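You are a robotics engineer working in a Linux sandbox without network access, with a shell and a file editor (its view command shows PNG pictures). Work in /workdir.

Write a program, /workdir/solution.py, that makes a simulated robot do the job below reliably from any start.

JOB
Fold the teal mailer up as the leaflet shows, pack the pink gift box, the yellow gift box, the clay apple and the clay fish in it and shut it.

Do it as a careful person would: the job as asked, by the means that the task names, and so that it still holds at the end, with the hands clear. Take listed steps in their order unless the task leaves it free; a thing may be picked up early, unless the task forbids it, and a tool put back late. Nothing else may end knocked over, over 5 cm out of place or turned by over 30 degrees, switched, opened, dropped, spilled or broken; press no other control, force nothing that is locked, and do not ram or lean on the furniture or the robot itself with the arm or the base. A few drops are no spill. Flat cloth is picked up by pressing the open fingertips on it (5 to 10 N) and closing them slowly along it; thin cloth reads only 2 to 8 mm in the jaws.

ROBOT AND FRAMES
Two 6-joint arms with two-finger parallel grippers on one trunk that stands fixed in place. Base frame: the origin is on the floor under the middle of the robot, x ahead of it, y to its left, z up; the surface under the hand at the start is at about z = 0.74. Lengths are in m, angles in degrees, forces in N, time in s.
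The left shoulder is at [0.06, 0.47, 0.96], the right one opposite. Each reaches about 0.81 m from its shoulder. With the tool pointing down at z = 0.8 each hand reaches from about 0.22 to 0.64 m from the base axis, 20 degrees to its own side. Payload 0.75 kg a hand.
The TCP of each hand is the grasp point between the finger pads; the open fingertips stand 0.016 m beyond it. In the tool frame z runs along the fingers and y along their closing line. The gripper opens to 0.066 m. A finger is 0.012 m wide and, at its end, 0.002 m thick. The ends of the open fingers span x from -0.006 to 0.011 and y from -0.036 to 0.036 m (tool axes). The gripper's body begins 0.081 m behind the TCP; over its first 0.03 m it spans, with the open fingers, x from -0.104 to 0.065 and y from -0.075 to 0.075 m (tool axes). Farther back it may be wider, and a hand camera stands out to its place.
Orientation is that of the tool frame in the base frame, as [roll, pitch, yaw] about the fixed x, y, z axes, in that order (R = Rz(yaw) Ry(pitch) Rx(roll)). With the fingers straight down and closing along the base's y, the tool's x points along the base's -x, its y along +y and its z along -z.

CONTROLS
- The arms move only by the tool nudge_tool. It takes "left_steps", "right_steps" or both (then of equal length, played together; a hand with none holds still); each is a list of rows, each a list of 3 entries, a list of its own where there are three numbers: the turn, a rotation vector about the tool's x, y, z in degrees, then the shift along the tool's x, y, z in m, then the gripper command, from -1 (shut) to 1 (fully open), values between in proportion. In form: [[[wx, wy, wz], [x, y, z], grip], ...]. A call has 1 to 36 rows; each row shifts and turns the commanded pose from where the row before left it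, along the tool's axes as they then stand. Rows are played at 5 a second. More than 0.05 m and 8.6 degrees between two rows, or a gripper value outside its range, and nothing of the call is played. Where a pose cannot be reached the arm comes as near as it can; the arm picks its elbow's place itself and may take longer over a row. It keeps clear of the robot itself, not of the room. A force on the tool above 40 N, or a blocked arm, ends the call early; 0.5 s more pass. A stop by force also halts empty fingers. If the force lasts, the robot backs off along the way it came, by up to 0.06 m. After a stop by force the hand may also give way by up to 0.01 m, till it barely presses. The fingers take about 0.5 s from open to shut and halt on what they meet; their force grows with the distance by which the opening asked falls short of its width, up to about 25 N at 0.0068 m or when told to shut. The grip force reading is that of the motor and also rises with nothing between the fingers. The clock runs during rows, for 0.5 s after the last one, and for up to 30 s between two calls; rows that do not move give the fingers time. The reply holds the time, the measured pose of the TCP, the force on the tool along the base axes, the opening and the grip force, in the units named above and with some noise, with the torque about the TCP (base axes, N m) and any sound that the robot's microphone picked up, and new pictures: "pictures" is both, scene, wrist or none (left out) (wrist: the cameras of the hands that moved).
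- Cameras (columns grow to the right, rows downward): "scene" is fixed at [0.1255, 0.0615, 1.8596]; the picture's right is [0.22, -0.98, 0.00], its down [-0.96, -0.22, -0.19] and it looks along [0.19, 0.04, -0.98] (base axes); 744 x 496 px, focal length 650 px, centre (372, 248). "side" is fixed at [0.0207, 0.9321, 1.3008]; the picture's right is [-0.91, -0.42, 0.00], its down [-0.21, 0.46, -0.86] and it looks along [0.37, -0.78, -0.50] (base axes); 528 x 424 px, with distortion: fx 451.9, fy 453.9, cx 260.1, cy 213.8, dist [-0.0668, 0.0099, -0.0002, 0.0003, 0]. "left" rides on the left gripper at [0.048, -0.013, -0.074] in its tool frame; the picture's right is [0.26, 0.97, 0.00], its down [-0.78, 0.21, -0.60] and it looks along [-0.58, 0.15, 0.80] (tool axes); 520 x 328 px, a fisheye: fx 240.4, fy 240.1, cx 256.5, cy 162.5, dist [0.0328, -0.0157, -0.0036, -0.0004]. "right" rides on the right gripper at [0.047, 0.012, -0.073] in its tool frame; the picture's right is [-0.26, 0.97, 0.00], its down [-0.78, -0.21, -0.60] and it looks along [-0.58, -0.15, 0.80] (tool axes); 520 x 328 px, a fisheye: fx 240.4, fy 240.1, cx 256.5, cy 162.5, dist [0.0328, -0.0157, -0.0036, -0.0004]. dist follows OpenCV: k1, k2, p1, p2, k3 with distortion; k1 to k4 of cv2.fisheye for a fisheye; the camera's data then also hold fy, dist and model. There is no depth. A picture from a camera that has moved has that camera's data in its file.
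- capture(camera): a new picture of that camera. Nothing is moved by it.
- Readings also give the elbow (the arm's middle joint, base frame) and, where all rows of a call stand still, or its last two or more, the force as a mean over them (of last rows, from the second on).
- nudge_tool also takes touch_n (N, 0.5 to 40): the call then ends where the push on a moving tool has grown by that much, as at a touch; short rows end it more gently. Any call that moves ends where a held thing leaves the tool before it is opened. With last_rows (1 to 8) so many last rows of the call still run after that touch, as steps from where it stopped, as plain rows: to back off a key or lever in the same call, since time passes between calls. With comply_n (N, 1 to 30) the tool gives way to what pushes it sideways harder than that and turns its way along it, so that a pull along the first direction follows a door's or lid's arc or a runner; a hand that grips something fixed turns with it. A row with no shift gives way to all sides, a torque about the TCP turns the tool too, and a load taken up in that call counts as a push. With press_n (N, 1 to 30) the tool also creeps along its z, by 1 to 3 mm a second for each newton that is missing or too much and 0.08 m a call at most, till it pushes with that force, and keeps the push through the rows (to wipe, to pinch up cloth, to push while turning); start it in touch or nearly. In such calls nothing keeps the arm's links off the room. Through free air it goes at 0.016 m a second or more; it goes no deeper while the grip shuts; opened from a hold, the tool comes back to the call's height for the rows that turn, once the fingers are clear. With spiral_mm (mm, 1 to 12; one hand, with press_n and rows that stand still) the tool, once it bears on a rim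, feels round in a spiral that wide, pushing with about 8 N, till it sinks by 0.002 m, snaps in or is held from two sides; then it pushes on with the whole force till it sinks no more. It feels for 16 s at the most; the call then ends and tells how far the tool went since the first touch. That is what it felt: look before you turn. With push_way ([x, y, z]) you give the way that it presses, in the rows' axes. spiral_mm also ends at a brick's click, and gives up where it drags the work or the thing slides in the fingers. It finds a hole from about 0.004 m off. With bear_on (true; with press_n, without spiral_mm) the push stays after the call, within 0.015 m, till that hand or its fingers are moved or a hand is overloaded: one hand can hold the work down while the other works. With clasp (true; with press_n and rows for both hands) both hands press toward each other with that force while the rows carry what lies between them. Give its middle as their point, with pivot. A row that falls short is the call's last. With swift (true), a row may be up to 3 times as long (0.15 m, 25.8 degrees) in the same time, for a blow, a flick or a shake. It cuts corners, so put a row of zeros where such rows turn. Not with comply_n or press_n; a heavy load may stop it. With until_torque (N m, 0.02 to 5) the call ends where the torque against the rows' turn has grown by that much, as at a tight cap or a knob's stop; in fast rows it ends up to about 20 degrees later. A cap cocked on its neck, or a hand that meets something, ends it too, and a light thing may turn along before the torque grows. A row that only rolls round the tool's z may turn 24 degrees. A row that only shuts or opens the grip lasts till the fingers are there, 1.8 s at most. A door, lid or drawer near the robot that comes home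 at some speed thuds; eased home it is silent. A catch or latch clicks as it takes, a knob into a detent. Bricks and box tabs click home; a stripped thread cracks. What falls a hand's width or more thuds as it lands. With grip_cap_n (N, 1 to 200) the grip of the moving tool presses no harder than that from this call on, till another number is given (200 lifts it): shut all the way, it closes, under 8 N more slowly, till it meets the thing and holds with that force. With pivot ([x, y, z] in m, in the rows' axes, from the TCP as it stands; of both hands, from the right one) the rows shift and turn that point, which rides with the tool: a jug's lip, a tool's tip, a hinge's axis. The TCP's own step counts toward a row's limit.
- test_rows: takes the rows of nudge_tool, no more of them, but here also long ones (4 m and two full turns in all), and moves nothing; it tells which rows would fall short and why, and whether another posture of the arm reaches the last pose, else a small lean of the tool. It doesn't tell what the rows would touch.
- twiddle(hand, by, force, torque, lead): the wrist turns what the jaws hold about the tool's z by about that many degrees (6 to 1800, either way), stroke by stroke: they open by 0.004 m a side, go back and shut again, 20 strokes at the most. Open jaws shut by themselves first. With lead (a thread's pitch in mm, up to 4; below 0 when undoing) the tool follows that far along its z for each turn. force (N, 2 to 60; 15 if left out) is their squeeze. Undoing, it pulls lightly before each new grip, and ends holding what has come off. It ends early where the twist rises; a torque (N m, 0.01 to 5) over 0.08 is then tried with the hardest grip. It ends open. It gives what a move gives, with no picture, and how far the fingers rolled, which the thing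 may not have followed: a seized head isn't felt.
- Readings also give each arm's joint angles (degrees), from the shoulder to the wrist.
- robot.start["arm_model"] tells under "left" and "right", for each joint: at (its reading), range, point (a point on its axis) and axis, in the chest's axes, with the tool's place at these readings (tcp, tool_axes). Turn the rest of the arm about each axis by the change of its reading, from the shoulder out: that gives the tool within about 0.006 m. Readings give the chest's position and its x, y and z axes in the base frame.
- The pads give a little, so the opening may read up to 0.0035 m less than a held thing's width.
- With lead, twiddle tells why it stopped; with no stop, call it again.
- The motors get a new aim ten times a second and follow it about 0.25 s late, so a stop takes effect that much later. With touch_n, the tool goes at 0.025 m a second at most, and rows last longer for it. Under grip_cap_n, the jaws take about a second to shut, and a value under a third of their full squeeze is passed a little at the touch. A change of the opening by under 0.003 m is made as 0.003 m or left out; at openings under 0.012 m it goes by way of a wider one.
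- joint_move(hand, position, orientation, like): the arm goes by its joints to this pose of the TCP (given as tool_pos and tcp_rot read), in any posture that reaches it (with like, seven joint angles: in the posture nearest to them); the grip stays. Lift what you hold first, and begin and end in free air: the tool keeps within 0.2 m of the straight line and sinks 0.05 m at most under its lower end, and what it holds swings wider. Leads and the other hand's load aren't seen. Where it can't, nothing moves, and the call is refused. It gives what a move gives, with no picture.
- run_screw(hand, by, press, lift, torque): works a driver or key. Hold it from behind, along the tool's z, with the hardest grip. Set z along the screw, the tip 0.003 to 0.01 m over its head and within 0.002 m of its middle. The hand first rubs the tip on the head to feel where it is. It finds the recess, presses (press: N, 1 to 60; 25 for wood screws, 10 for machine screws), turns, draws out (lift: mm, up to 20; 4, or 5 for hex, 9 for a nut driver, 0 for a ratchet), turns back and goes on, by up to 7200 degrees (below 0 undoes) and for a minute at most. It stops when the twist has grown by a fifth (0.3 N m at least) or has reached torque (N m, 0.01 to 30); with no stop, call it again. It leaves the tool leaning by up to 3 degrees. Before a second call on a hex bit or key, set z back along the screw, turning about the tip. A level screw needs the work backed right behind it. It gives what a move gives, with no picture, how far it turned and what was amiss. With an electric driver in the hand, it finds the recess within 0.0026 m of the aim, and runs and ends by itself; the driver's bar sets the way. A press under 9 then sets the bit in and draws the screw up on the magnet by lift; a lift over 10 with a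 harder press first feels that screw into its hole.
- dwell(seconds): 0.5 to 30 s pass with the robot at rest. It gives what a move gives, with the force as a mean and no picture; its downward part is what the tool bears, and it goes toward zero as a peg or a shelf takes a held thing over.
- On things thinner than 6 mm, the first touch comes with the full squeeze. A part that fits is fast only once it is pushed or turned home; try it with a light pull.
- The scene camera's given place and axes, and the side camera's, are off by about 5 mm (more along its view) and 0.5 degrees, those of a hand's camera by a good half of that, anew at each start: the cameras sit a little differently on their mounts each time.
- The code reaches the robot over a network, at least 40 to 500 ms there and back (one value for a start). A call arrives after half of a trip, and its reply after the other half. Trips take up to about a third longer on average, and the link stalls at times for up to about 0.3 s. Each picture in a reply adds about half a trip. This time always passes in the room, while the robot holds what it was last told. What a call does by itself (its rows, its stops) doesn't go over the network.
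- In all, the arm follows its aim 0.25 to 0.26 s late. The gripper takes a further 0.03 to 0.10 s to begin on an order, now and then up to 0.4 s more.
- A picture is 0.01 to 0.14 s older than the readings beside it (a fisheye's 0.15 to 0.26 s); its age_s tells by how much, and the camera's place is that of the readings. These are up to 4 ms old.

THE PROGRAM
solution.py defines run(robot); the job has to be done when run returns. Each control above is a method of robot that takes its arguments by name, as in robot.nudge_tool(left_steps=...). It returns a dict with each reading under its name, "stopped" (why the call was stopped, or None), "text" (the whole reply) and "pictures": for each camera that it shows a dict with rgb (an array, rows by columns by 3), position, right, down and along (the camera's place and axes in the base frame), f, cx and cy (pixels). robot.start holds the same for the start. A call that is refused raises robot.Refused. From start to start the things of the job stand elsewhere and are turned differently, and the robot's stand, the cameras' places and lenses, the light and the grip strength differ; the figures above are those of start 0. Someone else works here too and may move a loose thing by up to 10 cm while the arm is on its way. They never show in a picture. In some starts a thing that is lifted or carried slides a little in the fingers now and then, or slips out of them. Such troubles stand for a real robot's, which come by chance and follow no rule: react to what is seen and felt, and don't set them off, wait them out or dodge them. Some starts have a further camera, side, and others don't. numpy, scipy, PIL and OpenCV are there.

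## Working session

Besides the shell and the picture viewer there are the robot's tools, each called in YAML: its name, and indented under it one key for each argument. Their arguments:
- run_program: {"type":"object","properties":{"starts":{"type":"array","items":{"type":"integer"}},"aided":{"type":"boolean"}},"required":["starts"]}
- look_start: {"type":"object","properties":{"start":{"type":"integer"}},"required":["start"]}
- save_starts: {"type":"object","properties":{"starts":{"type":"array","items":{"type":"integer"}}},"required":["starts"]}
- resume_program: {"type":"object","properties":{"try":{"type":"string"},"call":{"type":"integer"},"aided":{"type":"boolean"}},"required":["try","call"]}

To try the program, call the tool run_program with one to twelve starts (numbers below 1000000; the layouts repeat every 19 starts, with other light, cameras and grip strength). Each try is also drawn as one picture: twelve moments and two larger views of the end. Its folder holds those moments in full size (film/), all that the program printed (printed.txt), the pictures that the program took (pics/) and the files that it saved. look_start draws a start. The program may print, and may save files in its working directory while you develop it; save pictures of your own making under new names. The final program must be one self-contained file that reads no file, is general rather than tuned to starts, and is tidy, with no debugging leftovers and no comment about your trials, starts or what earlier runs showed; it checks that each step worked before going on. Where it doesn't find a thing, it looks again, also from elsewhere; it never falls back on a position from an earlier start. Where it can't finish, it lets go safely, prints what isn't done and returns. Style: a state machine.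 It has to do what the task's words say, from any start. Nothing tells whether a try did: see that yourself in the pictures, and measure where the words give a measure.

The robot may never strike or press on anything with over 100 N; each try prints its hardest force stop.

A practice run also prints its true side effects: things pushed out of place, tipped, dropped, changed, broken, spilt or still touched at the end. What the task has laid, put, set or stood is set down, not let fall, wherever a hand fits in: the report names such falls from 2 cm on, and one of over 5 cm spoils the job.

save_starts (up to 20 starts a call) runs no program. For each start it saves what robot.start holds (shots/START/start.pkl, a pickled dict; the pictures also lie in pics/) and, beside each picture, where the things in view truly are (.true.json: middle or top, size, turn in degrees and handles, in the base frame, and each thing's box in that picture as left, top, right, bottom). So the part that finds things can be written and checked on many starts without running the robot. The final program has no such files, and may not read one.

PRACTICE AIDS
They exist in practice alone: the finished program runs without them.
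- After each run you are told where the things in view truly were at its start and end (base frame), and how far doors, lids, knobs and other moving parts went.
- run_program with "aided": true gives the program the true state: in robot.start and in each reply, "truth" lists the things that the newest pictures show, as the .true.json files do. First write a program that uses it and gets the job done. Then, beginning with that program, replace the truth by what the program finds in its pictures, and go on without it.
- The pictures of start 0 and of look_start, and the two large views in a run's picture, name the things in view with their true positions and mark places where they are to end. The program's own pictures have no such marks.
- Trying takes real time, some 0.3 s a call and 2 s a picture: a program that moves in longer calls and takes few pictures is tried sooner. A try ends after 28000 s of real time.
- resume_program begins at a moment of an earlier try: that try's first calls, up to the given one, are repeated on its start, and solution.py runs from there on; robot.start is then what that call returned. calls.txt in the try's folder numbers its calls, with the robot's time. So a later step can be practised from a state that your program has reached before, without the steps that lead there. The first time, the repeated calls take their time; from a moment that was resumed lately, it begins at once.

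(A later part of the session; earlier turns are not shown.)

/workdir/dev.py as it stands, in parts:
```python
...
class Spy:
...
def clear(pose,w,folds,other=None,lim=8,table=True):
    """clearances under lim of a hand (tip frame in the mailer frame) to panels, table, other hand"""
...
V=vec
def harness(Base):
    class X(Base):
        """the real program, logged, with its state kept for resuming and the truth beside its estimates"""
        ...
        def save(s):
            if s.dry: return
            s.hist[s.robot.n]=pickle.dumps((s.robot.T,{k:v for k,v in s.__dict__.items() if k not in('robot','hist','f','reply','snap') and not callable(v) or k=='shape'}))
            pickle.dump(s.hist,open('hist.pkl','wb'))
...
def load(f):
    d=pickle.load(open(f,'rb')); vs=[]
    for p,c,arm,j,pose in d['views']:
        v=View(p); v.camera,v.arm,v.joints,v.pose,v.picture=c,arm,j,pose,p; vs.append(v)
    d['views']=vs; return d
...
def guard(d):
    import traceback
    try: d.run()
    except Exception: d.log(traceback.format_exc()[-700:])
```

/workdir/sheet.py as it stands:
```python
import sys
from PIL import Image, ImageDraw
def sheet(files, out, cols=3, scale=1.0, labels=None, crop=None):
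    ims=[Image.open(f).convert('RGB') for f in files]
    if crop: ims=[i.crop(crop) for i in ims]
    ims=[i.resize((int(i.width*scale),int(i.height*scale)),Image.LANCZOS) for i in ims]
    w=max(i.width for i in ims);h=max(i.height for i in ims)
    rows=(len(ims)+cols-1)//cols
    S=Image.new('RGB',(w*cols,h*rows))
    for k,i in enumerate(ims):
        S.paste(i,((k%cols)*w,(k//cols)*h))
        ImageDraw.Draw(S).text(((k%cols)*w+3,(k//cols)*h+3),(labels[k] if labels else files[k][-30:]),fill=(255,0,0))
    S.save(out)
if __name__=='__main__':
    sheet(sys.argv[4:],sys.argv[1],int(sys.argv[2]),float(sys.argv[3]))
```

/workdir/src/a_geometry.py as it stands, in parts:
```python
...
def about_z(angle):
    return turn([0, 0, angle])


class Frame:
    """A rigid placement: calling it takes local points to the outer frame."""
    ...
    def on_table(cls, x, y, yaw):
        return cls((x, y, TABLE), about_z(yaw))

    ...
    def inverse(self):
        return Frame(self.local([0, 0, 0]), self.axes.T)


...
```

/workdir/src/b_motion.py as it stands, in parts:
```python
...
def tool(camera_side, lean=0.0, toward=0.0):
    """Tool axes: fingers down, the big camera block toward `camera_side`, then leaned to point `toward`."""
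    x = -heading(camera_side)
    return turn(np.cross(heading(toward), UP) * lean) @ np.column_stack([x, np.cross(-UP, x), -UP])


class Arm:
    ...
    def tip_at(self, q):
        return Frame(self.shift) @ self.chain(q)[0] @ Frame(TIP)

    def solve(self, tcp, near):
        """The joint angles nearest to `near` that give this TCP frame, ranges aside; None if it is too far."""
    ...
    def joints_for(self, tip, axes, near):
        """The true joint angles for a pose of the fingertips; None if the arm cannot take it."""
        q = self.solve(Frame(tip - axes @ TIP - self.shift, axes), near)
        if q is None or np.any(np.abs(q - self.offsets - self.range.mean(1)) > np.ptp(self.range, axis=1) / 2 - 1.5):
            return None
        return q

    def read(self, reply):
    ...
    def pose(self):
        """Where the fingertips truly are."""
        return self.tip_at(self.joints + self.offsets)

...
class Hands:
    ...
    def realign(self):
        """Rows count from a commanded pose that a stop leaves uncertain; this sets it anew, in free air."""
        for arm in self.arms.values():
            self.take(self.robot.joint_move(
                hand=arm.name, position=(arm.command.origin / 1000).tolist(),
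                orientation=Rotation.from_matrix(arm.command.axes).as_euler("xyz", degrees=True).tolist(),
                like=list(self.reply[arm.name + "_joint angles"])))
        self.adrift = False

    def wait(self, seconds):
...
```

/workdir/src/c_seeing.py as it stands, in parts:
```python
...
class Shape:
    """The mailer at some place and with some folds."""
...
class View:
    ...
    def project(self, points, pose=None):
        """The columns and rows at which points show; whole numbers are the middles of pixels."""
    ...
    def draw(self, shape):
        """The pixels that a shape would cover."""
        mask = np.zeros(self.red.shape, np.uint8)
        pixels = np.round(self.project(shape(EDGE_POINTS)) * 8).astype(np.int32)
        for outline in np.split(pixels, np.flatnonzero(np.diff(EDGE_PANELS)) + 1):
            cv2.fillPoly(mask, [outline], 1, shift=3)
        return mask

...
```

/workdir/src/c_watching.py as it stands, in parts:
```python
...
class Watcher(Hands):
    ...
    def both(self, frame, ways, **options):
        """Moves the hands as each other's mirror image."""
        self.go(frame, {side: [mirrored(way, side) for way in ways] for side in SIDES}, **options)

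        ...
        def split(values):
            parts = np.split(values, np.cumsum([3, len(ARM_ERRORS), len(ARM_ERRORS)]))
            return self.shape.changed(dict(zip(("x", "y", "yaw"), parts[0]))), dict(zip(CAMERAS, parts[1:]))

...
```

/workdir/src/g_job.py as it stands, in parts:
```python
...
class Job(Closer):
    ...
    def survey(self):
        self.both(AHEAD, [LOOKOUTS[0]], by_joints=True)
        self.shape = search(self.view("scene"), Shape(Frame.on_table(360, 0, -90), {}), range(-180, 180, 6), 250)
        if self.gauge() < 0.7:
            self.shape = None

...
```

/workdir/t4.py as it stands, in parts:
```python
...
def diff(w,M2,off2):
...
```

View /workdir/runs/079_start13/film.png

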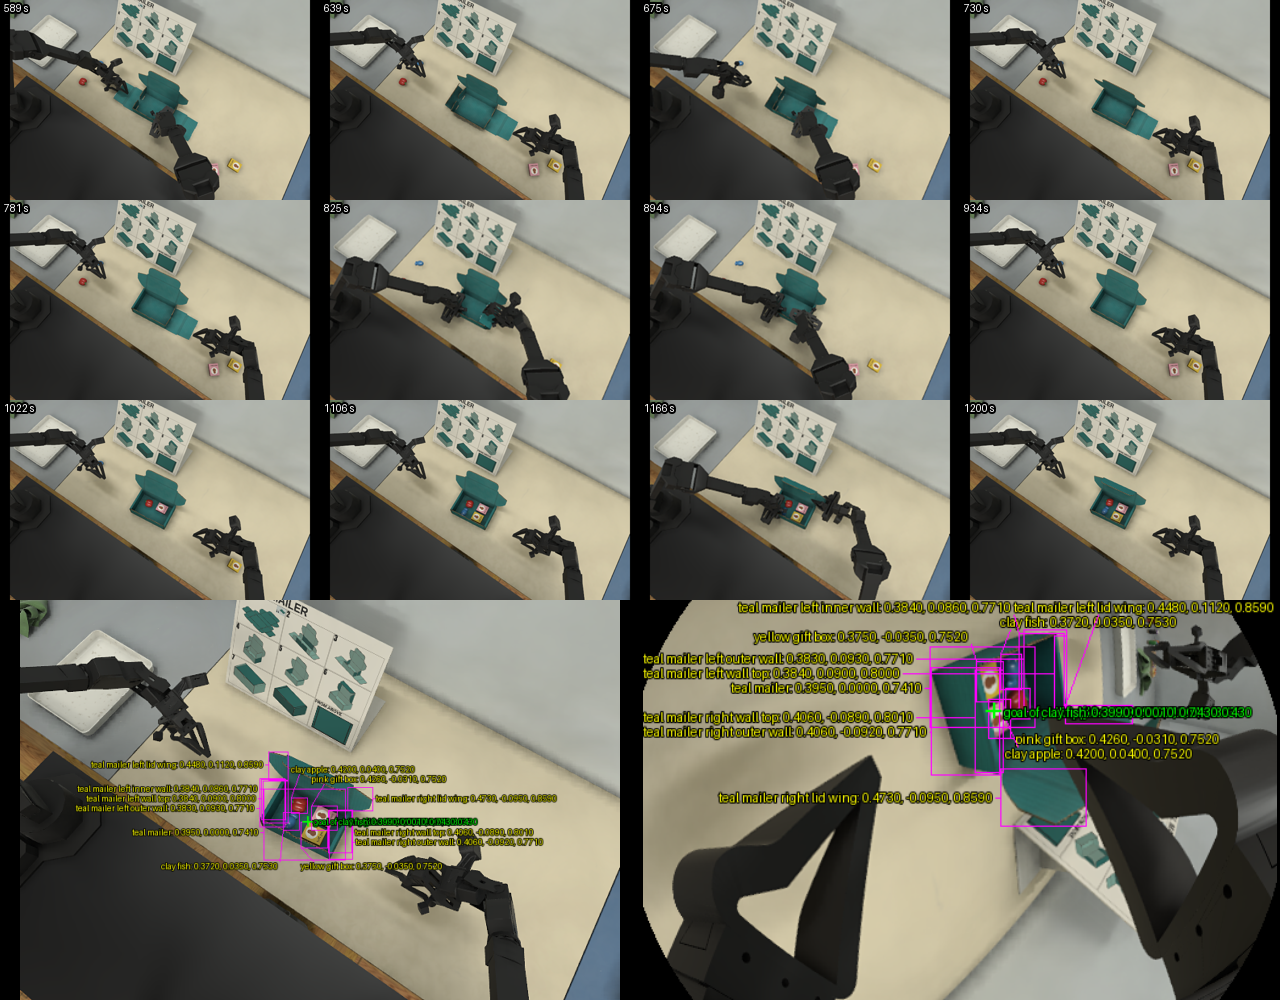

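```bash
cd /workdir && cat > t14.py <<'EOF'
from dev import *
import sys,re
run=glob.glob('/workdir/runs/%s*'%sys.argv[1])[0]
H=pickle.load(open(run+'/hist.pkl','rb'))
np.set_printoptions(precision=1,suppress=True,linewidth=200)
last={1:-99,-1:-99}
for n in sorted(H):
    T,d=pickle.loads(H[n])
    for s,a in d['arms'].items():
        if np.any(a.push) or n<last[s]+int(sys.argv[2]): continue
        p=a.pose.origin
        if p[2]<TABLE+90 or abs(p[1])>260: continue
        q=a.solve(a.command,a.joints)
        if q is None: continue
        last[s]=n
        if s==int(sys.argv[3]): print(n,s,p.round(),'dq',a.joints-q,'dp',a.reading.origin-a.command.origin)
EOF
python3 t14.py 079 14 1; grep -n "joint_move" runs/079*/calls.txt; awk '$1>=300 && $1<=310 || $1>=380 && $1<=390' runs/079*/log.txt | grep -v TRUE | cut -c1-130
```

```text
9 1 [ 393. -255.  859.] dq [-0.1  0.6 -0.3 -0.2 -0.1  0. ] dp [ 1.5 -0.6 -3. ]
27 1 [ 650. -229.  866.] dq [ 0.   0.3 -0.3  0.   0.6 -0.3] dp [-1.1 -0.3 -2.3]
67 1 [ 297. -196.  854.] dq [-0.   0.1  0.1  0.1 -0.2 -0.2] dp [-0.2 -0.3 -0.9]
124 1 [ 385. -223.  852.] dq [-0.   0.4  0.1 -0.   0.  -0.1] dp [-1.4 -0.8 -3.3]
143 1 [ 389. -240.  873.] dq [-0.2  0.1 -0.4 -0.5  0.4  0. ] dp [ 1.4 -0.5  0.8]
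159 1 [ 471. -159.  871.] dq [ 0.1  0.5 -0.4 -0.2  0.4  0.3] dp [-0.2  0.8 -1.9]
183 1 [ 390. -238.  870.] dq [ 0.   0.8 -0.2  0.6  0.3 -0.8] dp [ 0.5  1.4 -2.4]
206 1 [ 388. -240.  871.] dq [-0.3 -0.3  0.6  0.2 -0.3 -0.4] dp [-1.3 -2.4 -1. ]
261 1 [ 403. -239.  869.] dq [-0.3  1.  -0.6  0.1 -0.2 -0.7] dp [ 3.9  0.3 -3.9]
298 1 [ 402. -243.  872.] dq [-0.  -0.3  0.6  0.8 -0.3 -0.1] dp [-2.9  1.  -0.5]
320 1 [ 408. -244.  865.] dq [ 0.1  0.7  0.5  0.  -0.2  0.1] dp [-3.5 -0.9 -7.6]
334 1 [ 407. -244.  862.] dq [ 0.   1.2  0.4 -0.2 -0.2  0.3] dp [ -3.4  -1.4 -10. ]
348 1 [ 471. -237.  881.] dq [ 0.1  1.   0.6 -0.5 -0.  -0.2] dp [ -4.3  -1.1 -11.3]
380 1 [ 411. -237.  871.] dq [ 0.1  0.2  0.1  0.1 -0.6  0.1] dp [-0.   2.2 -1.3]
398 1 [ 432. -236.  857.] dq [-0.1  1.2  0.5 -0.1 -0.3 -0.1] dp [ -2.6  -2.8 -10.8]
412 1 [ 360. -239.  917.] dq [-0.1  0.8 -0.  -0.5  0.2  0.2] dp [-1.1 -1.4 -5. ]
426 1 [ 359. -245.  916.] dq [-0.2  0.6  0.3 -0.6 -0.1  0.1] dp [-1.4 -2.7 -5.9]
440 1 [ 387. -241.  860.] dq [-0.2  1.2 -0.3 -0.2  0.2 -0.2] dp [ 0.5 -2.  -6.9]
454 1 [ 359. -239.  916.] dq [ 0.   0.7  0.1 -0.3 -0.   0.1] dp [-1.3 -0.8 -5.5]
468 1 [ 358. -244.  916.] dq [-0.   0.7  0.1 -0.7  0.2  0.5] dp [-2.2 -1.8 -5.5]
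485 1 [472. -51. 834.] dq [-0.8  1.1  0.6 -0.9 -0.3 -0.1] dp [  0.4  -9.1 -15.9]
300:300 726.2 s joint_move
301:301 727.0 s joint_move
382:382 930.0 s joint_move
383:383 930.7 s joint_move
304 fold_side:296 R[241,-31,176] e[1,-1,-4] F[-1,2,-1] w65 L[-242,-28,175] e[-2,2,-5] F[1,3,-1] w64  
307 LOOK fold_side:296 406 -3 -84.3 K=87 F=91 lbe=90 lfe=90 li=90 lo=90 lt=90 L=12 rbe=93 rfe=85 rw=8 mis0.00 
307 ===== ('open_lid', -1) t=730
308 hold_wall:94 R[242,-23,124] e[2,-3,-6] F[1,-4,-1] w59  
309 hold_wall:95 R[46,-67,91] e[0,-2,-9] F[2,-3,-1] w59  
310 hold_wall:96 R[49,-61,24] e[3,-2,-9] F[-2,0,-2] w59  
380 release_wa:104 R[237,-19,131] e[-3,1,1] F[0,1,-2] w0 L[-239,-20,131] e[1,0,1] F[0,1,1] w40  
381 fold_side:296 R[234,85,150] e[-1,0,0] F[1,-6,-1] w66 L[-234,84,149] e[1,-1,-1] F[1,2,1] w64  
386 fold_side:296 R[240,-30,178] e[0,0,-2] F[-1,3,2] w66 L[-241,-30,176] e[-1,0,-4] F[2,4,-1] w64  
389 LOOK fold_side:296 404 4 -85.2 K=88 F=91 lbe=90 lfe=90 li=90 lo=90 lt=90 L=-10 rbe=90 rfe=90 ri=90 ro=90 rt=90 rw=8 mis0.02 
389 ===== ('pack', 'pink gift box') t=933
390 hover:89 R[320,-388,123] e[-1,-1,-2] F[2,0,0] w66  
```

```bash
cd /workdir && cat > t15.py <<'EOF'
from dev import *
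H=pickle.load(open(glob.glob('/workdir/runs/079*')[0]+'/hist.pkl','rb'))
np.set_printoptions(precision=1,suppress=True,linewidth=200)
S={n:pickle.loads(v)[1]['arms'] for n,v in H.items()}
for n0,n1,pre in((302,363,299),(384,498,381)):
  for s in(1,-1):
    a=S[n0][s]; print('start',s,'dq',a.joints-a.solve(a.command,a.joints),'before',S[pre][s].joints-a.solve(a.command,a.joints))
    for name,X in(('same',Frame()),('measured',a.reading@a.command.inverse()),('pre',S[pre][s].reading@a.command.inverse())):
        D=[];prev=None
        for n in sorted(S):
            b=S[n][s]
            if n0<n<=n1 and not np.any(b.push) and b.pose.origin[2]>TABLE+60 and (prev is None or np.abs(b.joints-prev).max()>1):
                q=b.solve(X@b.command,b.joints); prev=b.joints
                if q is not None and abs(b.joints[4])>25: D.append(b.joints-q)
        print('  ',name,len(D),np.mean(D,0).round(2).tolist(),np.std(D,0).round(2).tolist())
for s in(1,-1):
    D=[];prev=None
    for n in sorted(S):
        b=S[n][s]
        if n<284 and not np.any(b.push) and b.pose.origin[2]>TABLE+60 and (prev is None or np.abs(b.joints-prev).max()>1):
            q=b.solve(b.command,b.joints); prev=b.joints
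            if q is not None and abs(b.joints[4])>25: D.append(b.joints-q)
    print('early',len(D),np.mean(D,0).round(2).tolist(),np.std(D,0).round(2).tolist())
EOF
python3 t15.py; head -5 runs/079*/calls.txt; ls runs/079*/ | head -30
```

```text
start 1 dq [-0.   0.5  0.5 -0.3 -0.   0. ] before [-0.  -0.   0.9  0.8 -0.2 -0.3]
   same 13 [-0.01, 0.85, 0.45, -0.2, -0.06, 0.01] [0.15, 0.35, 0.26, 0.16, 0.16, 0.25]
   measured 13 [0.01, 0.38, 0.12, 0.02, -0.16, -0.05] [0.14, 0.37, 0.31, 0.27, 0.19, 0.28]
   pre 13 [-0.04, 0.85, 0.0, -1.2, -0.16, 0.3] [0.16, 0.38, 0.24, 0.17, 0.22, 0.24]
start -1 dq [-0.   0.4  0.5 -0.2 -0.2 -0.2] before [-0.   0.4  0.6  0.3 -0.  -0.2]
   same 15 [-0.02, 0.89, 0.39, -0.13, -0.04, -0.01] [0.17, 0.29, 0.38, 0.16, 0.16, 0.28]
   measured 15 [0.02, 0.5, -0.02, -0.21, 0.09, 0.2] [0.17, 0.3, 0.34, 0.26, 0.18, 0.25]
   pre 15 [0.01, 0.59, 0.07, -0.68, -0.18, 0.23] [0.17, 0.32, 0.4, 0.32, 0.2, 0.36]
start 1 dq [ 0.   0.5 -0.1 -0.2  0.1  0. ] before [ 0.1  0.6 -0.4  0.3  0.5  0.1]
   same 28 [-0.06, 0.93, 0.17, -0.23, -0.03, 0.2] [0.27, 0.34, 0.29, 0.32, 0.25, 0.67]
   measured 28 [-0.05, 0.47, 0.14, -0.11, -0.12, 0.24] [0.27, 0.39, 0.24, 0.34, 0.23, 0.65]
   pre 28 [-0.06, 0.53, 0.38, -0.6, -0.46, 0.33] [0.28, 0.46, 0.29, 0.38, 0.27, 0.65]
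start -1 dq [ 0.   0.4  0.5 -0.2 -0.2 -0.1] before [-0.   0.5  0.4  0.6 -0.1 -0.3]
   same 23 [0.05, 0.71, 0.37, -0.12, -0.01, 0.15] [0.14, 0.31, 0.26, 0.12, 0.16, 0.15]
   measured 23 [-0.01, 0.26, 0.07, -0.15, 0.08, 0.14] [0.14, 0.32, 0.25, 0.26, 0.17, 0.2]
   pre 23 [0.1, 0.3, 0.21, -0.98, 0.05, 0.51] [0.15, 0.34, 0.35, 0.24, 0.23, 0.24]
early 62 [-0.05, 0.45, -0.19, 0.05, 0.1, -0.09] [0.17, 0.4, 0.35, 0.31, 0.27, 0.34]
early 64 [-0.1, 0.2, 0.3, 0.62, 0.02, -0.52] [0.21, 0.3, 0.32, 0.45, 0.34, 0.48]
1 4.0 s nudge_tool
2 4.0 s capture
3 8.4 s nudge_tool
4 8.5 s capture
5 8.6 s capture
calls.txt
film
film.png
hist.pkl
log.txt
look307.pkl
look327.pkl
look352.pkl
look389.pkl
look408.pkl
look426.pkl
look444.pkl
look465.pkl
look498.pkl
pics
printed.txt
solution.py
```

```bash
cd /workdir && python3 - <<'EOF'
p='src/b_motion.py'; s=open(p).read()
s=s.replace('''        """Rows count from a commanded pose that a stop leaves uncertain; this sets it anew, in free air."""''','''        """Rows count from a commanded pose that a stop leaves uncertain; a joint move sets it to the reading."""''')
s=s.replace('''                like=list(self.reply[arm.name + "_joint angles"])))
''','''                like=list(self.reply[arm.name + "_joint angles"])))
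            arm.command = arm.reading
''')
open(p,'w').write(s)
p='src/g_job.py'; s=open(p).read()
s=s.replace('''        self.both(AHEAD, [LOOKOUTS[0]], by_joints=True)
        self.shape = search''','''        self.both(AHEAD, [LOOKOUTS[0]], by_joints=True)
        self.realign()
        self.shape = search''')
open(p,'w').write(s)
EOF
cd runs/079*/pics; python3 /workdir/sheet.py /workdir/view/a.png 3 1.0 456_right.png 474_left.png 492_right.png 513_left.png 516_right.png 517_left.png
python3 -c "
from PIL import Image
a=Image.open('518_scene.png').crop((220,130,420,290)).resize((800,640),Image.LANCZOS); a.save('/workdir/view/b.png')"
cd /workdir; cat > solution.py <<'EOF'
import sys; sys.path.insert(0,'/workdir')
from dev import *
def run(robot):
    d=harness(Job)(robot,('079_start13',389))
    d.realign()
    d.until=lambda st: d.tries[st]>0 and st[0]!='slide_blank'
    d.tries.clear()
    guard(d)
EOF
./bk
```

```text
next run 80
```

View /workdir/view/a.png

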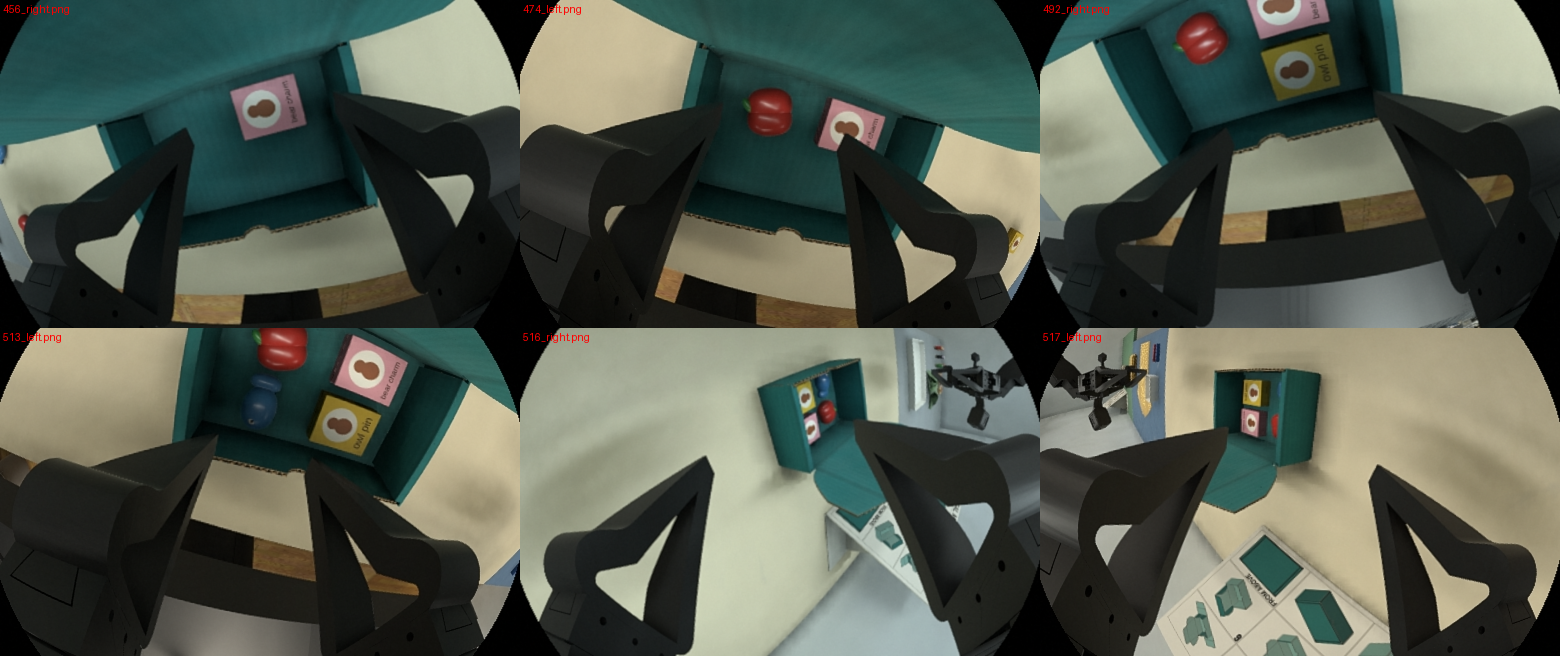

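resume_program:
  try: "079_start13"
  call: 389
  aided: true

```text
start 13: the program ran to its end; ended at 1365 s after 174 calls; force stops 0; side effects: none; picture: runs/080_start13/film.png
truly, at the start (base frame, m): teal mailer middle [0.339, -0.133, 0.741], turned -66.0 degrees; pink gift box middle [0.314, -0.388, 0.749], turned 128.0 degrees; teal mailer inside top [0.343, -0.131, 0.743], turned -66.0 degrees; yellow gift box middle [0.644, -0.231, 0.749], turned -106.0 degrees; clay apple middle [0.549, 0.138, 0.749], turned 109.0 degrees; clay fish middle [0.344, 0.101, 0.75], turned 175.0 degrees; teal mailer left back ear middle [0.371, 0.009, 0.741], turned to 0.0 degrees (shut 90.0, open 0.0); teal mailer left wall top middle [0.276, 0.009, 0.741], turned to 0.0 degrees (shut 90.0, open 0.0); teal mailer left inner wall middle [0.262, 0.039, 0.741], turned to 0.0 degrees (shut 90.0, open 0.0); teal mailer left outer wall middle [0.289, -0.021, 0.741], turned to -0.0 degrees (shut 90.0, open 0.0); teal mailer left lid wing middle [0.458, 0.034, 0.741], turned to 0.0 degrees (shut 90.0, open 0.0); teal mailer back wall middle [0.42, -0.097, 0.741], turned to -0.0 degrees (shut 90.0, open 0.0); teal mailer right inner wall middle [0.416, -0.305, 0.741], turned to 0.0 degrees (shut 90.0, open 0.0); teal mailer left front ear middle [0.212, -0.063, 0.741], turned to -0.0 degrees (shut 90.0, open 0.0); teal mailer right wall top middle [0.403, -0.275, 0.741], turned to 0.0 degrees (shut 90.0, open 0.0); teal mailer right outer wall middle [0.389, -0.245, 0.741], turned to -0.0 degrees (shut 90.0, open 0.0)
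truly, at the end (base frame, m): teal mailer middle [0.405, -0.009, 0.741], turned -72.0 degrees; pink gift box middle [0.442, -0.032, 0.752], turned 17.0 degrees; yellow gift box middle [0.398, -0.043, 0.752], turned 20.0 degrees; clay apple middle [0.423, 0.037, 0.752], turned 23.0 degrees; teal mailer left wall top middle [0.378, 0.077, 0.8], turned to 91.2 degrees (shut 90.0, open 0.0); teal mailer right wall top middle [0.432, -0.095, 0.801], turned to 90.1 degrees (shut 90.0, open 0.0); teal mailer left outer wall middle [0.377, 0.08, 0.771], turned to 89.5 degrees (shut 90.0, open 0.0); teal mailer left back ear middle [0.409, 0.087, 0.769], turned to 89.5 degrees (shut 90.0, open 0.0); teal mailer right front ear middle [0.401, -0.105, 0.77], turned to 89.5 degrees (shut 90.0, open 0.0); teal mailer left inner wall middle [0.379, 0.073, 0.771], turned to 88.1 degrees (shut 90.0, open 0.0); teal mailer left lid wing middle [0.383, 0.065, 0.777], turned to 103.2 degrees (shut 90.0, open 0.0); teal mailer left front ear middle [0.347, 0.067, 0.77], turned to 89.5 degrees (shut 90.0, open 0.0); teal mailer right outer wall middle [0.433, -0.098, 0.771], turned to 89.5 degrees (shut 90.0, open 0.0); teal mailer right inner wall middle [0.431, -0.091, 0.771], turned to 89.2 degrees (shut 90.0, open 0.0); teal mailer right lid wing middle [0.429, -0.083, 0.777], turned to 102.9 degrees (shut 90.0, open 0.0); teal mailer right back ear middle [0.463, -0.085, 0.769], turned to 89.5 degrees (shut 90.0, open 0.0)
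truly, parts that move: teal mailer left back ear turns from 90 (shut) to 0 (open) degrees: 0 at the start, 0 to 92.1 on the way, 89.5 at the end; teal mailer left wall top turns from 90 (shut) to 0 (open) degrees: 0 at the start, 0 to 97.8 on the way, 91.2 at the end; teal mailer left inner wall turns from 90 (shut) to 0 (open) degrees: 0 at the start, 0 to 110.7 on the way, 88.1 at the end; teal mailer left outer wall turns from 90 (shut) to 0 (open) degrees: -0 at the start, -0 to 90.3 on the way, 89.5 at the end; teal mailer left lid wing turns from 90 (shut) to 0 (open) degrees: 0 at the start, -11.9 to 172 on the way, 103.2 at the end; teal mailer back wall turns from 90 (shut) to 0 (open) degrees: -0 at the start, -0 to 91.3 on the way, 90.8 at the end; teal mailer right inner wall turns from 90 (shut) to 0 (open) degrees: 0 at the start, -5 to 110.2 on the way, 89.2 at the end; teal mailer left front ear turns from 90 (shut) to 0 (open) degrees: -0 at the start, -0 to 89.9 on the way, 89.5 at the end
```

```bash
cd /workdir && ./st 080 | sed -E 's/ l[bf]e=90//g; s/ r[bf]e=90//g; s/ [lr][iot]=(88|89|90|91)//g'; grep -a "tuck_in" runs/080*/log.txt | cut -c1-150; cd runs/080*/pics; python3 /workdir/sheet.py /workdir/view/a.png 3 1.0 $(ls *.png | tail -5)
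```

```text
# 080_start13
391 == pack pink gift box t=935
410 SEE 404 -3 -82.9 K=87 F=93 L=-7 rw=9 mis0.01 
   T M[398 -4] y-83 lw=-1 rw=7 t=979
410 == pack clay apple t=979
428 SEE 401 1 -84.3 K=87 F=91 L=-6 rw=8 mis0.01 
   T M[395 0] y-85 lw=-1 rw=7 t=1022
428 == pack yellow gift box t=1022
446 SEE 399 -6 -83.3 K=87 F=92 L=-7 rw=9 mis0.03 
   T M[394 -8] y-83 lw=-1 rw=7 t=1063
446 == pack clay fish t=1063
470 SEE 399 -6 -83.3 K=87 F=91 L=-7 rw=9 mis0.05 
   T M[394 -8] y-83 lw=-1 rw=7 t=1109
470 == fold_flaps 1 t=1109
504 SEE 397 -5 -83.1 K=88 F=92 L=-9 rw=107 T=34 mis0.14 
   T M[392 -6] y-83 lw=-1 rw=103 t=1204
504 == fold_flaps -1 t=1204
540 SEE 402 -13 -81.6 K=91 F=92 lw=105 L=22 rw=107 T=63 mis0.04 
   T M[397 -14] y-82 lw=104 rw=103 t=1306
540 == tuck_in 1 t=1306
547 tuck_in:107 R[-39-3574] e[000] F[2-20] w32 L[-637439] e[000] F[010] w0 [stopped in row 6 right hand: the held thing left the tool; the commanded pose is now the measu
563 SEE 410 -8 -72.3 K=92 F=90 lw=105 L=89 rw=107 T=86 mis0.00 
   T M[405 -9] y-72 lw=103 rw=103 t=1365
563 == None t=1365
540 ===== ('tuck_in', 1) t=1306
541 tuck_in:99 R[240,-18,128] e[0,2,-2] F[-1,6,0] w38 L[-238,-19,129] e[2,1,-1] F[1,2,-2] w0  
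542 tuck_in:100 R[-42,9,183] e[0,3,1] F[0,0,2] w38 L[-196,98,99] e[4,-2,-1] F[-2,-4,1] w0  
543 tuck_in:102 R[-42,-31,106] e[0,1,-9] F[-8,9,2] w58  
544 tuck_in:103 L[-63,72,37] e[-1,2,-3] F[2,2,-3] w0  
545 tuck_in:104 R[-40,-19,96] e[2,0,-9] F[-4,0,2] w38 L[-64,73,38] e[-2,3,-2] F[-3,-1,1] w0  
546 tuck_in:106 R[-38,-23,81] e[4,3,-6] F[3,-5,3] w38  
547 tuck_in:107 R[-39,-35,74] e[0,0,0] F[2,-2,0] w32 L[-63,74,39] e[0,0,0] F[0,1,0] w0 ['stopped in row 6 (right hand): the held thing left the tool; 
548 tuck_in:107 L[-63,74,39] e[0,0,0] F[-2,-3,0] w0  
549 tuck_in:107 R[-40,-36,74] e[2,0,-6] F[-6,3,0] w32 L[-63,72,41] e[-1,2,1] F[2,4,-2] w0  
550 tuck_in:108 R[-38,-57,75] e[4,-1,-5] F[3,-2,0] w66 L[-61,68,41] e[1,-2,1] F[2,3,-2] w0  
551 tuck_in:109 R[-40,-58,60] e[2,-2,-3] F[0,0,2] w66  
552 tuck_in:110 R[-40,-58,59] e[2,-1,-3] F[0,0,10] w65 L[-239,-20,132] e[1,0,2] F[1,2,-2] w0  
554 tuck_in:112 R[239,-20,132] e[-1,0,2] F[0,2,-1] w66  
555 tuck_in:113 R[234,84,149] e[-1,-1,-1] F[1,-5,-1] w66 L[-235,83,149] e[0,-2,-1] F[0,0,-1] w66  
560 tuck_in:113 R[241,-28,179] e[1,2,-1] F[-1,3,0] w66 L[-238,-28,180] e[2,2,0] F[0,2,-1] w66  
563 LOOK tuck_in:113 410 -8 -72.3 K=92 F=90 lbe=90 lfe=90 li=90 lo=90 lt=90 lw=105 L=89 rbe=90 rfe=90 ri=90 ro=90 rt=90 rw=107 T=86 mis0.00 
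```

View /workdir/view/a.png

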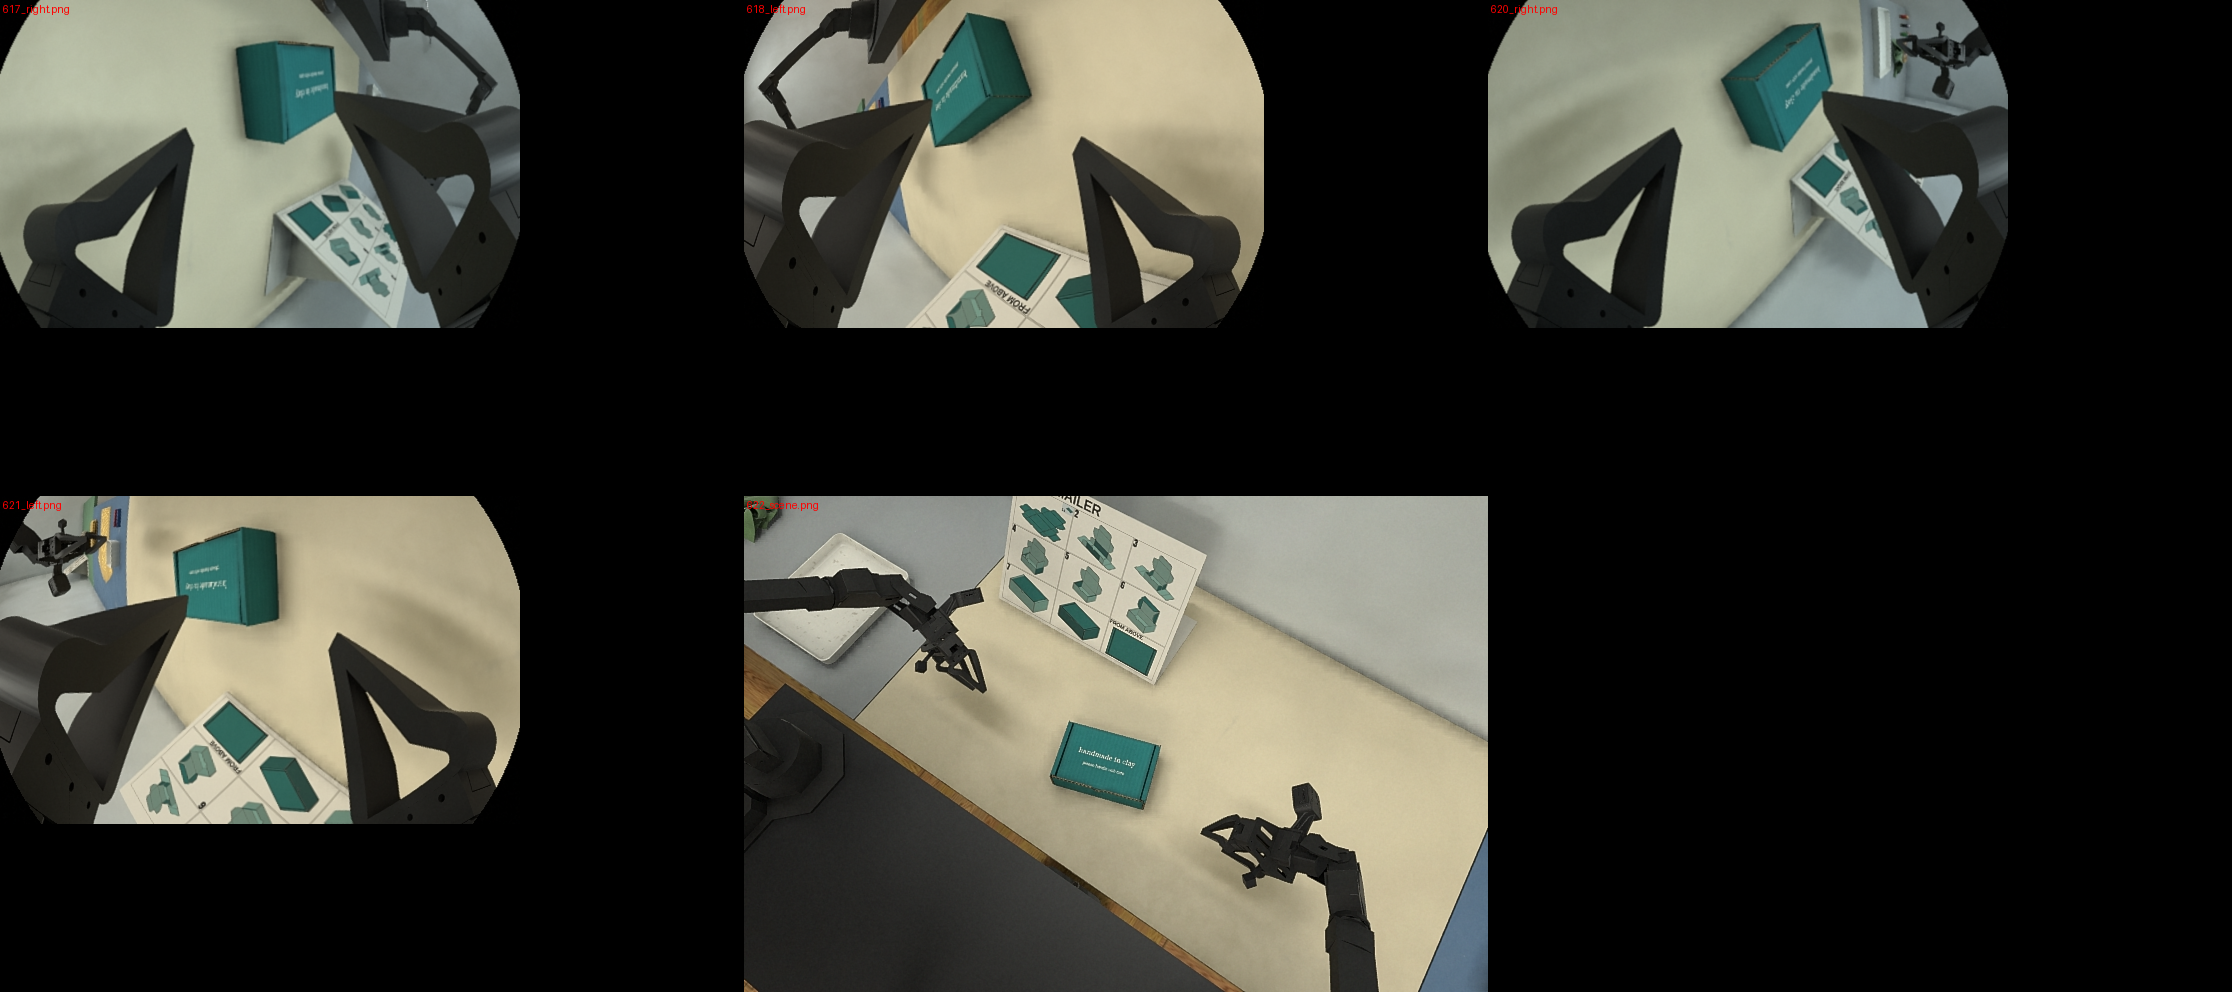

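```bash
cd /workdir
cat t11.py; grep -al "not in the fingers" runs/*/log.txt; cat > t16.py <<'EOF'
from dev import *
import sys
from PIL import Image
def overlay(f,shape=None,out='view/a.png',z=2):
    d=load(f); run=os.path.dirname(f); n=int(f[-7:-4]) if f[-8].isalpha() else int(f[-8:-4])
    H=pickle.load(open(run+'/hist.pkl','rb')); shape=shape or pickle.loads(H[n])[1]['shape']; ims=[]
    for v in d['views']:
        px=v.project(shape(EDGE_POINTS)); c=px.mean(0).astype(int); im=cv2.resize(v.picture['rgb'],None,fx=z,fy=z,interpolation=cv2.INTER_CUBIC)
        for o in np.split((px+.5)*z,np.flatnonzero(np.diff(EDGE_PANELS))+1): cv2.polylines(im,[o.astype(np.int32)],True,(255,255,0),1)
        im=cv2.copyMakeBorder(im,400,400,400,400,0); ims.append(im[c[1]*z+400-200:c[1]*z+400+200,c[0]*z+400-200:c[0]*z+400+200])
    while len(ims)%3: ims.append(ims[0]*0)
    Image.fromarray(np.vstack([np.hstack(ims[i:i+3]) for i in range(0,len(ims),3)])).save(out)
if __name__=='__main__': overlay(glob.glob('runs/%s*/look%03d.pkl'%(sys.argv[1],int(sys.argv[2])))[0])
EOF
python3 t16.py 080 504
```

```text
from dev import *
import sys
# re-run the perception on dumped looks
def show(f,draw=False):
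    d=load(f); ex=d['ranges'] or {}; ranges={n:(l,h) for n,(l,_,h) in ex.items()}
    s=follow(d['views'],d['shape'],LOOSE,ranges); T=d['T']
    tr={k:T[k]['now'] for k in d['fresh'] if 'now' in T[k]}
    print(f[5:].replace('_start','s').replace('.pkl',''),' '.join('%s=%.0f/%s'%(ab(k),s.folds[k],'%.0f'%tr[k] if k in tr else '?') for k in PANELS if k in ex or (k in tr and abs(tr[k]-s.folds[k])>4)),'mis',*['%.2f'%v.misfit(s) for v in d['views']])
    ims=[]
    for v in d['views']:
        im=np.ascontiguousarray(v.picture['rgb'][...,::-1]); px=v.project(s(EDGE_POINTS))
        for o in np.split(np.round(px*8).astype(np.int32),np.flatnonzero(np.diff(EDGE_PANELS))+1): cv2.polylines(im,[o],True,(0,0,255),1,cv2.LINE_AA,3)
        if v.camera=='scene':
            c=np.clip(px.mean(0).astype(int),(160,164),(584,332)); im=im[c[1]-164:c[1]+164,c[0]-160:c[0]+160]
        ims.append(im)
    return np.hstack(ims)
if __name__=='__main__':
    ims=[show(f) for a in sys.argv[1:] for f in sorted(glob.glob('runs/'+a))]; w=max(i.shape[1] for i in ims)
    cv2.imwrite('view/p.png',np.vstack([np.pad(i,((0,0),(0,w-i.shape[1]),(0,0))) for i in ims[-4:]]))
runs/069_start13/log.txt
```

View /workdir/view/a.png

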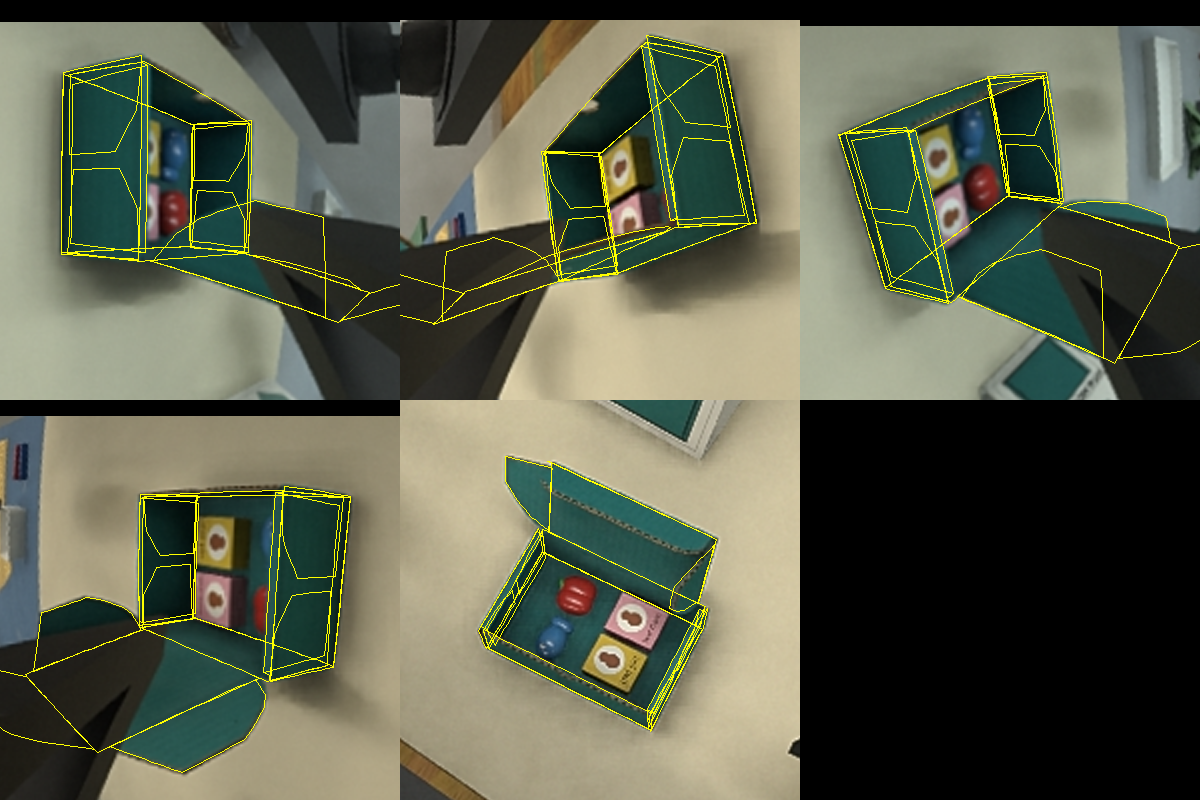

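```bash
cd /workdir && cat > t17.py <<'EOF'
from dev import *
import itertools
d=load(glob.glob('runs/080*/look504.pkl')[0]); H=pickle.load(open(glob.glob('runs/080*/hist.pkl')[0],'rb')); S=pickle.loads(H[504])[1]
v=d['views'][2]; arm=S['arms'][1]; print(v.camera)
mount=arm.tip_at(v.joints+arm.offsets).inverse()@v.pose
free=cv2.erode((~v.dark).astype(np.uint8),np.ones((9,9)))
M=Frame.on_table(398,0,-90); F=dict(S['shape'].folds); st=Frame.on_table(390,0,-90)
def diff(a,b): return int(((v.draw(Shape(M,{**F,**a}))!=v.draw(Shape(M,{**F,**b})))*free).sum())
res=[]
for u,vv,z,lean,yaw,roll in itertools.product((230,260),(-60,-20,20,60),(150,190,230),(55,70,85),(-10,8,25),(0,)):
    w=Way(V(u,vv,z),about_z(yaw)@tool(90,lean,180)); q=arm.joints_for(st(w.tip),st.axes@w.axes,NEUTRAL)
    if q is None or abs(q[4])<15: continue
    v.pose=Frame(st(w.tip),st.axes@w.axes)@mount
    r=[diff(dict(lid=l,tuck=45),dict(lid=l,tuck=70)) for l in(-9,23,50)]+[diff(dict(lid=80,tuck=55),dict(lid=80,tuck=90))]
    res.append((min(r[:2]),(u,vv,z,lean,yaw),r,q.round().tolist()))
for r in sorted(res,reverse=True)[:10]: print(r)
for w in (WATCHING,BEHIND):
    v.pose=Frame(st(w.tip),st.axes@w.axes)@mount; print([diff(dict(lid=l,tuck=45),dict(lid=l,tuck=70)) for l in(-9,23,50)]+[diff(dict(lid=80,tuck=55),dict(lid=80,tuck=90))])
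EOF
python3 t17.py; grep -a -B6 -A3 "not in the fingers" runs/069_start13/log.txt | cut -c1-150
```

```text
right
(701, (230, -60, 230, 70, 25), [821, 701, 315, 867], [9.0, 14.0, 115.0, 65.0, 89.0, -42.0])
(687, (230, -20, 230, 85, -10), [878, 687, 175, 1043], [6.0, 11.0, 136.0, 100.0, 77.0, -58.0])
(678, (230, -60, 230, 55, 25), [681, 678, 290, 742], [13.0, 8.0, 113.0, 54.0, 82.0, -32.0])
(668, (230, -20, 230, 55, -10), [898, 668, 0, 91], [13.0, -4.0, 128.0, 68.0, 54.0, -20.0])
(656, (230, -20, 190, 70, 25), [810, 656, 397, 716], [8.0, 25.0, 107.0, 64.0, 89.0, -45.0])
(628, (230, -60, 230, 85, 25), [835, 628, 361, 567], [7.0, 22.0, 116.0, 73.0, 98.0, -51.0])
(587, (230, -20, 230, 70, 25), [587, 626, 521, 874], [8.0, 20.0, 106.0, 64.0, 91.0, -39.0])
(581, (230, -20, 230, 85, 25), [675, 581, 628, 908], [6.0, 27.0, 107.0, 73.0, 100.0, -46.0])
(580, (260, -60, 230, 70, 25), [649, 580, 232, 651], [4.0, 14.0, 116.0, 61.0, 92.0, -44.0])
(576, (230, -20, 230, 70, 8), [807, 576, 431, 1026], [6.0, 11.0, 120.0, 74.0, 78.0, -40.0])
[0, 756, 354, 733]
[0, 798, 836, 107]
26 ===== ('park', 'yellow gift box') t=44
27 hover:85 R[650,-230,126] e[0,-1,1] F[-8,-4,-2] w66  
28 hover:86 R[650,-230,70] e[0,-1,0] F[-7,-4,1] w66  
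30 pick:101 R[651,-227,13] e[0,1,-1] F[-9,-4,1] w66  
31 pick:104 R[652,-227,5] e[1,1,1] F[11,6,2] w66  
32 pick:105 R[651,-226,5] e[1,1,1] F[3,2,0] w0  
RECOVER the yellow gift box is not in the fingers
33 recover:66 R[650,-225,5] e[-1,1,0] F[-7,-4,0] w20 L[310,478,241] e[0,-1,0] F[3,-1,1] w66  
34 recover:71 R[621,-217,120] e[-2,0,-5] F[-5,-3,-2] w20  
35 recover:72 R[239,-30,182] e[-1,0,2] F[2,-1,1] w64 L[-239,-31,181] e[1,-1,1] F[-1,-3,-2] w66  
```

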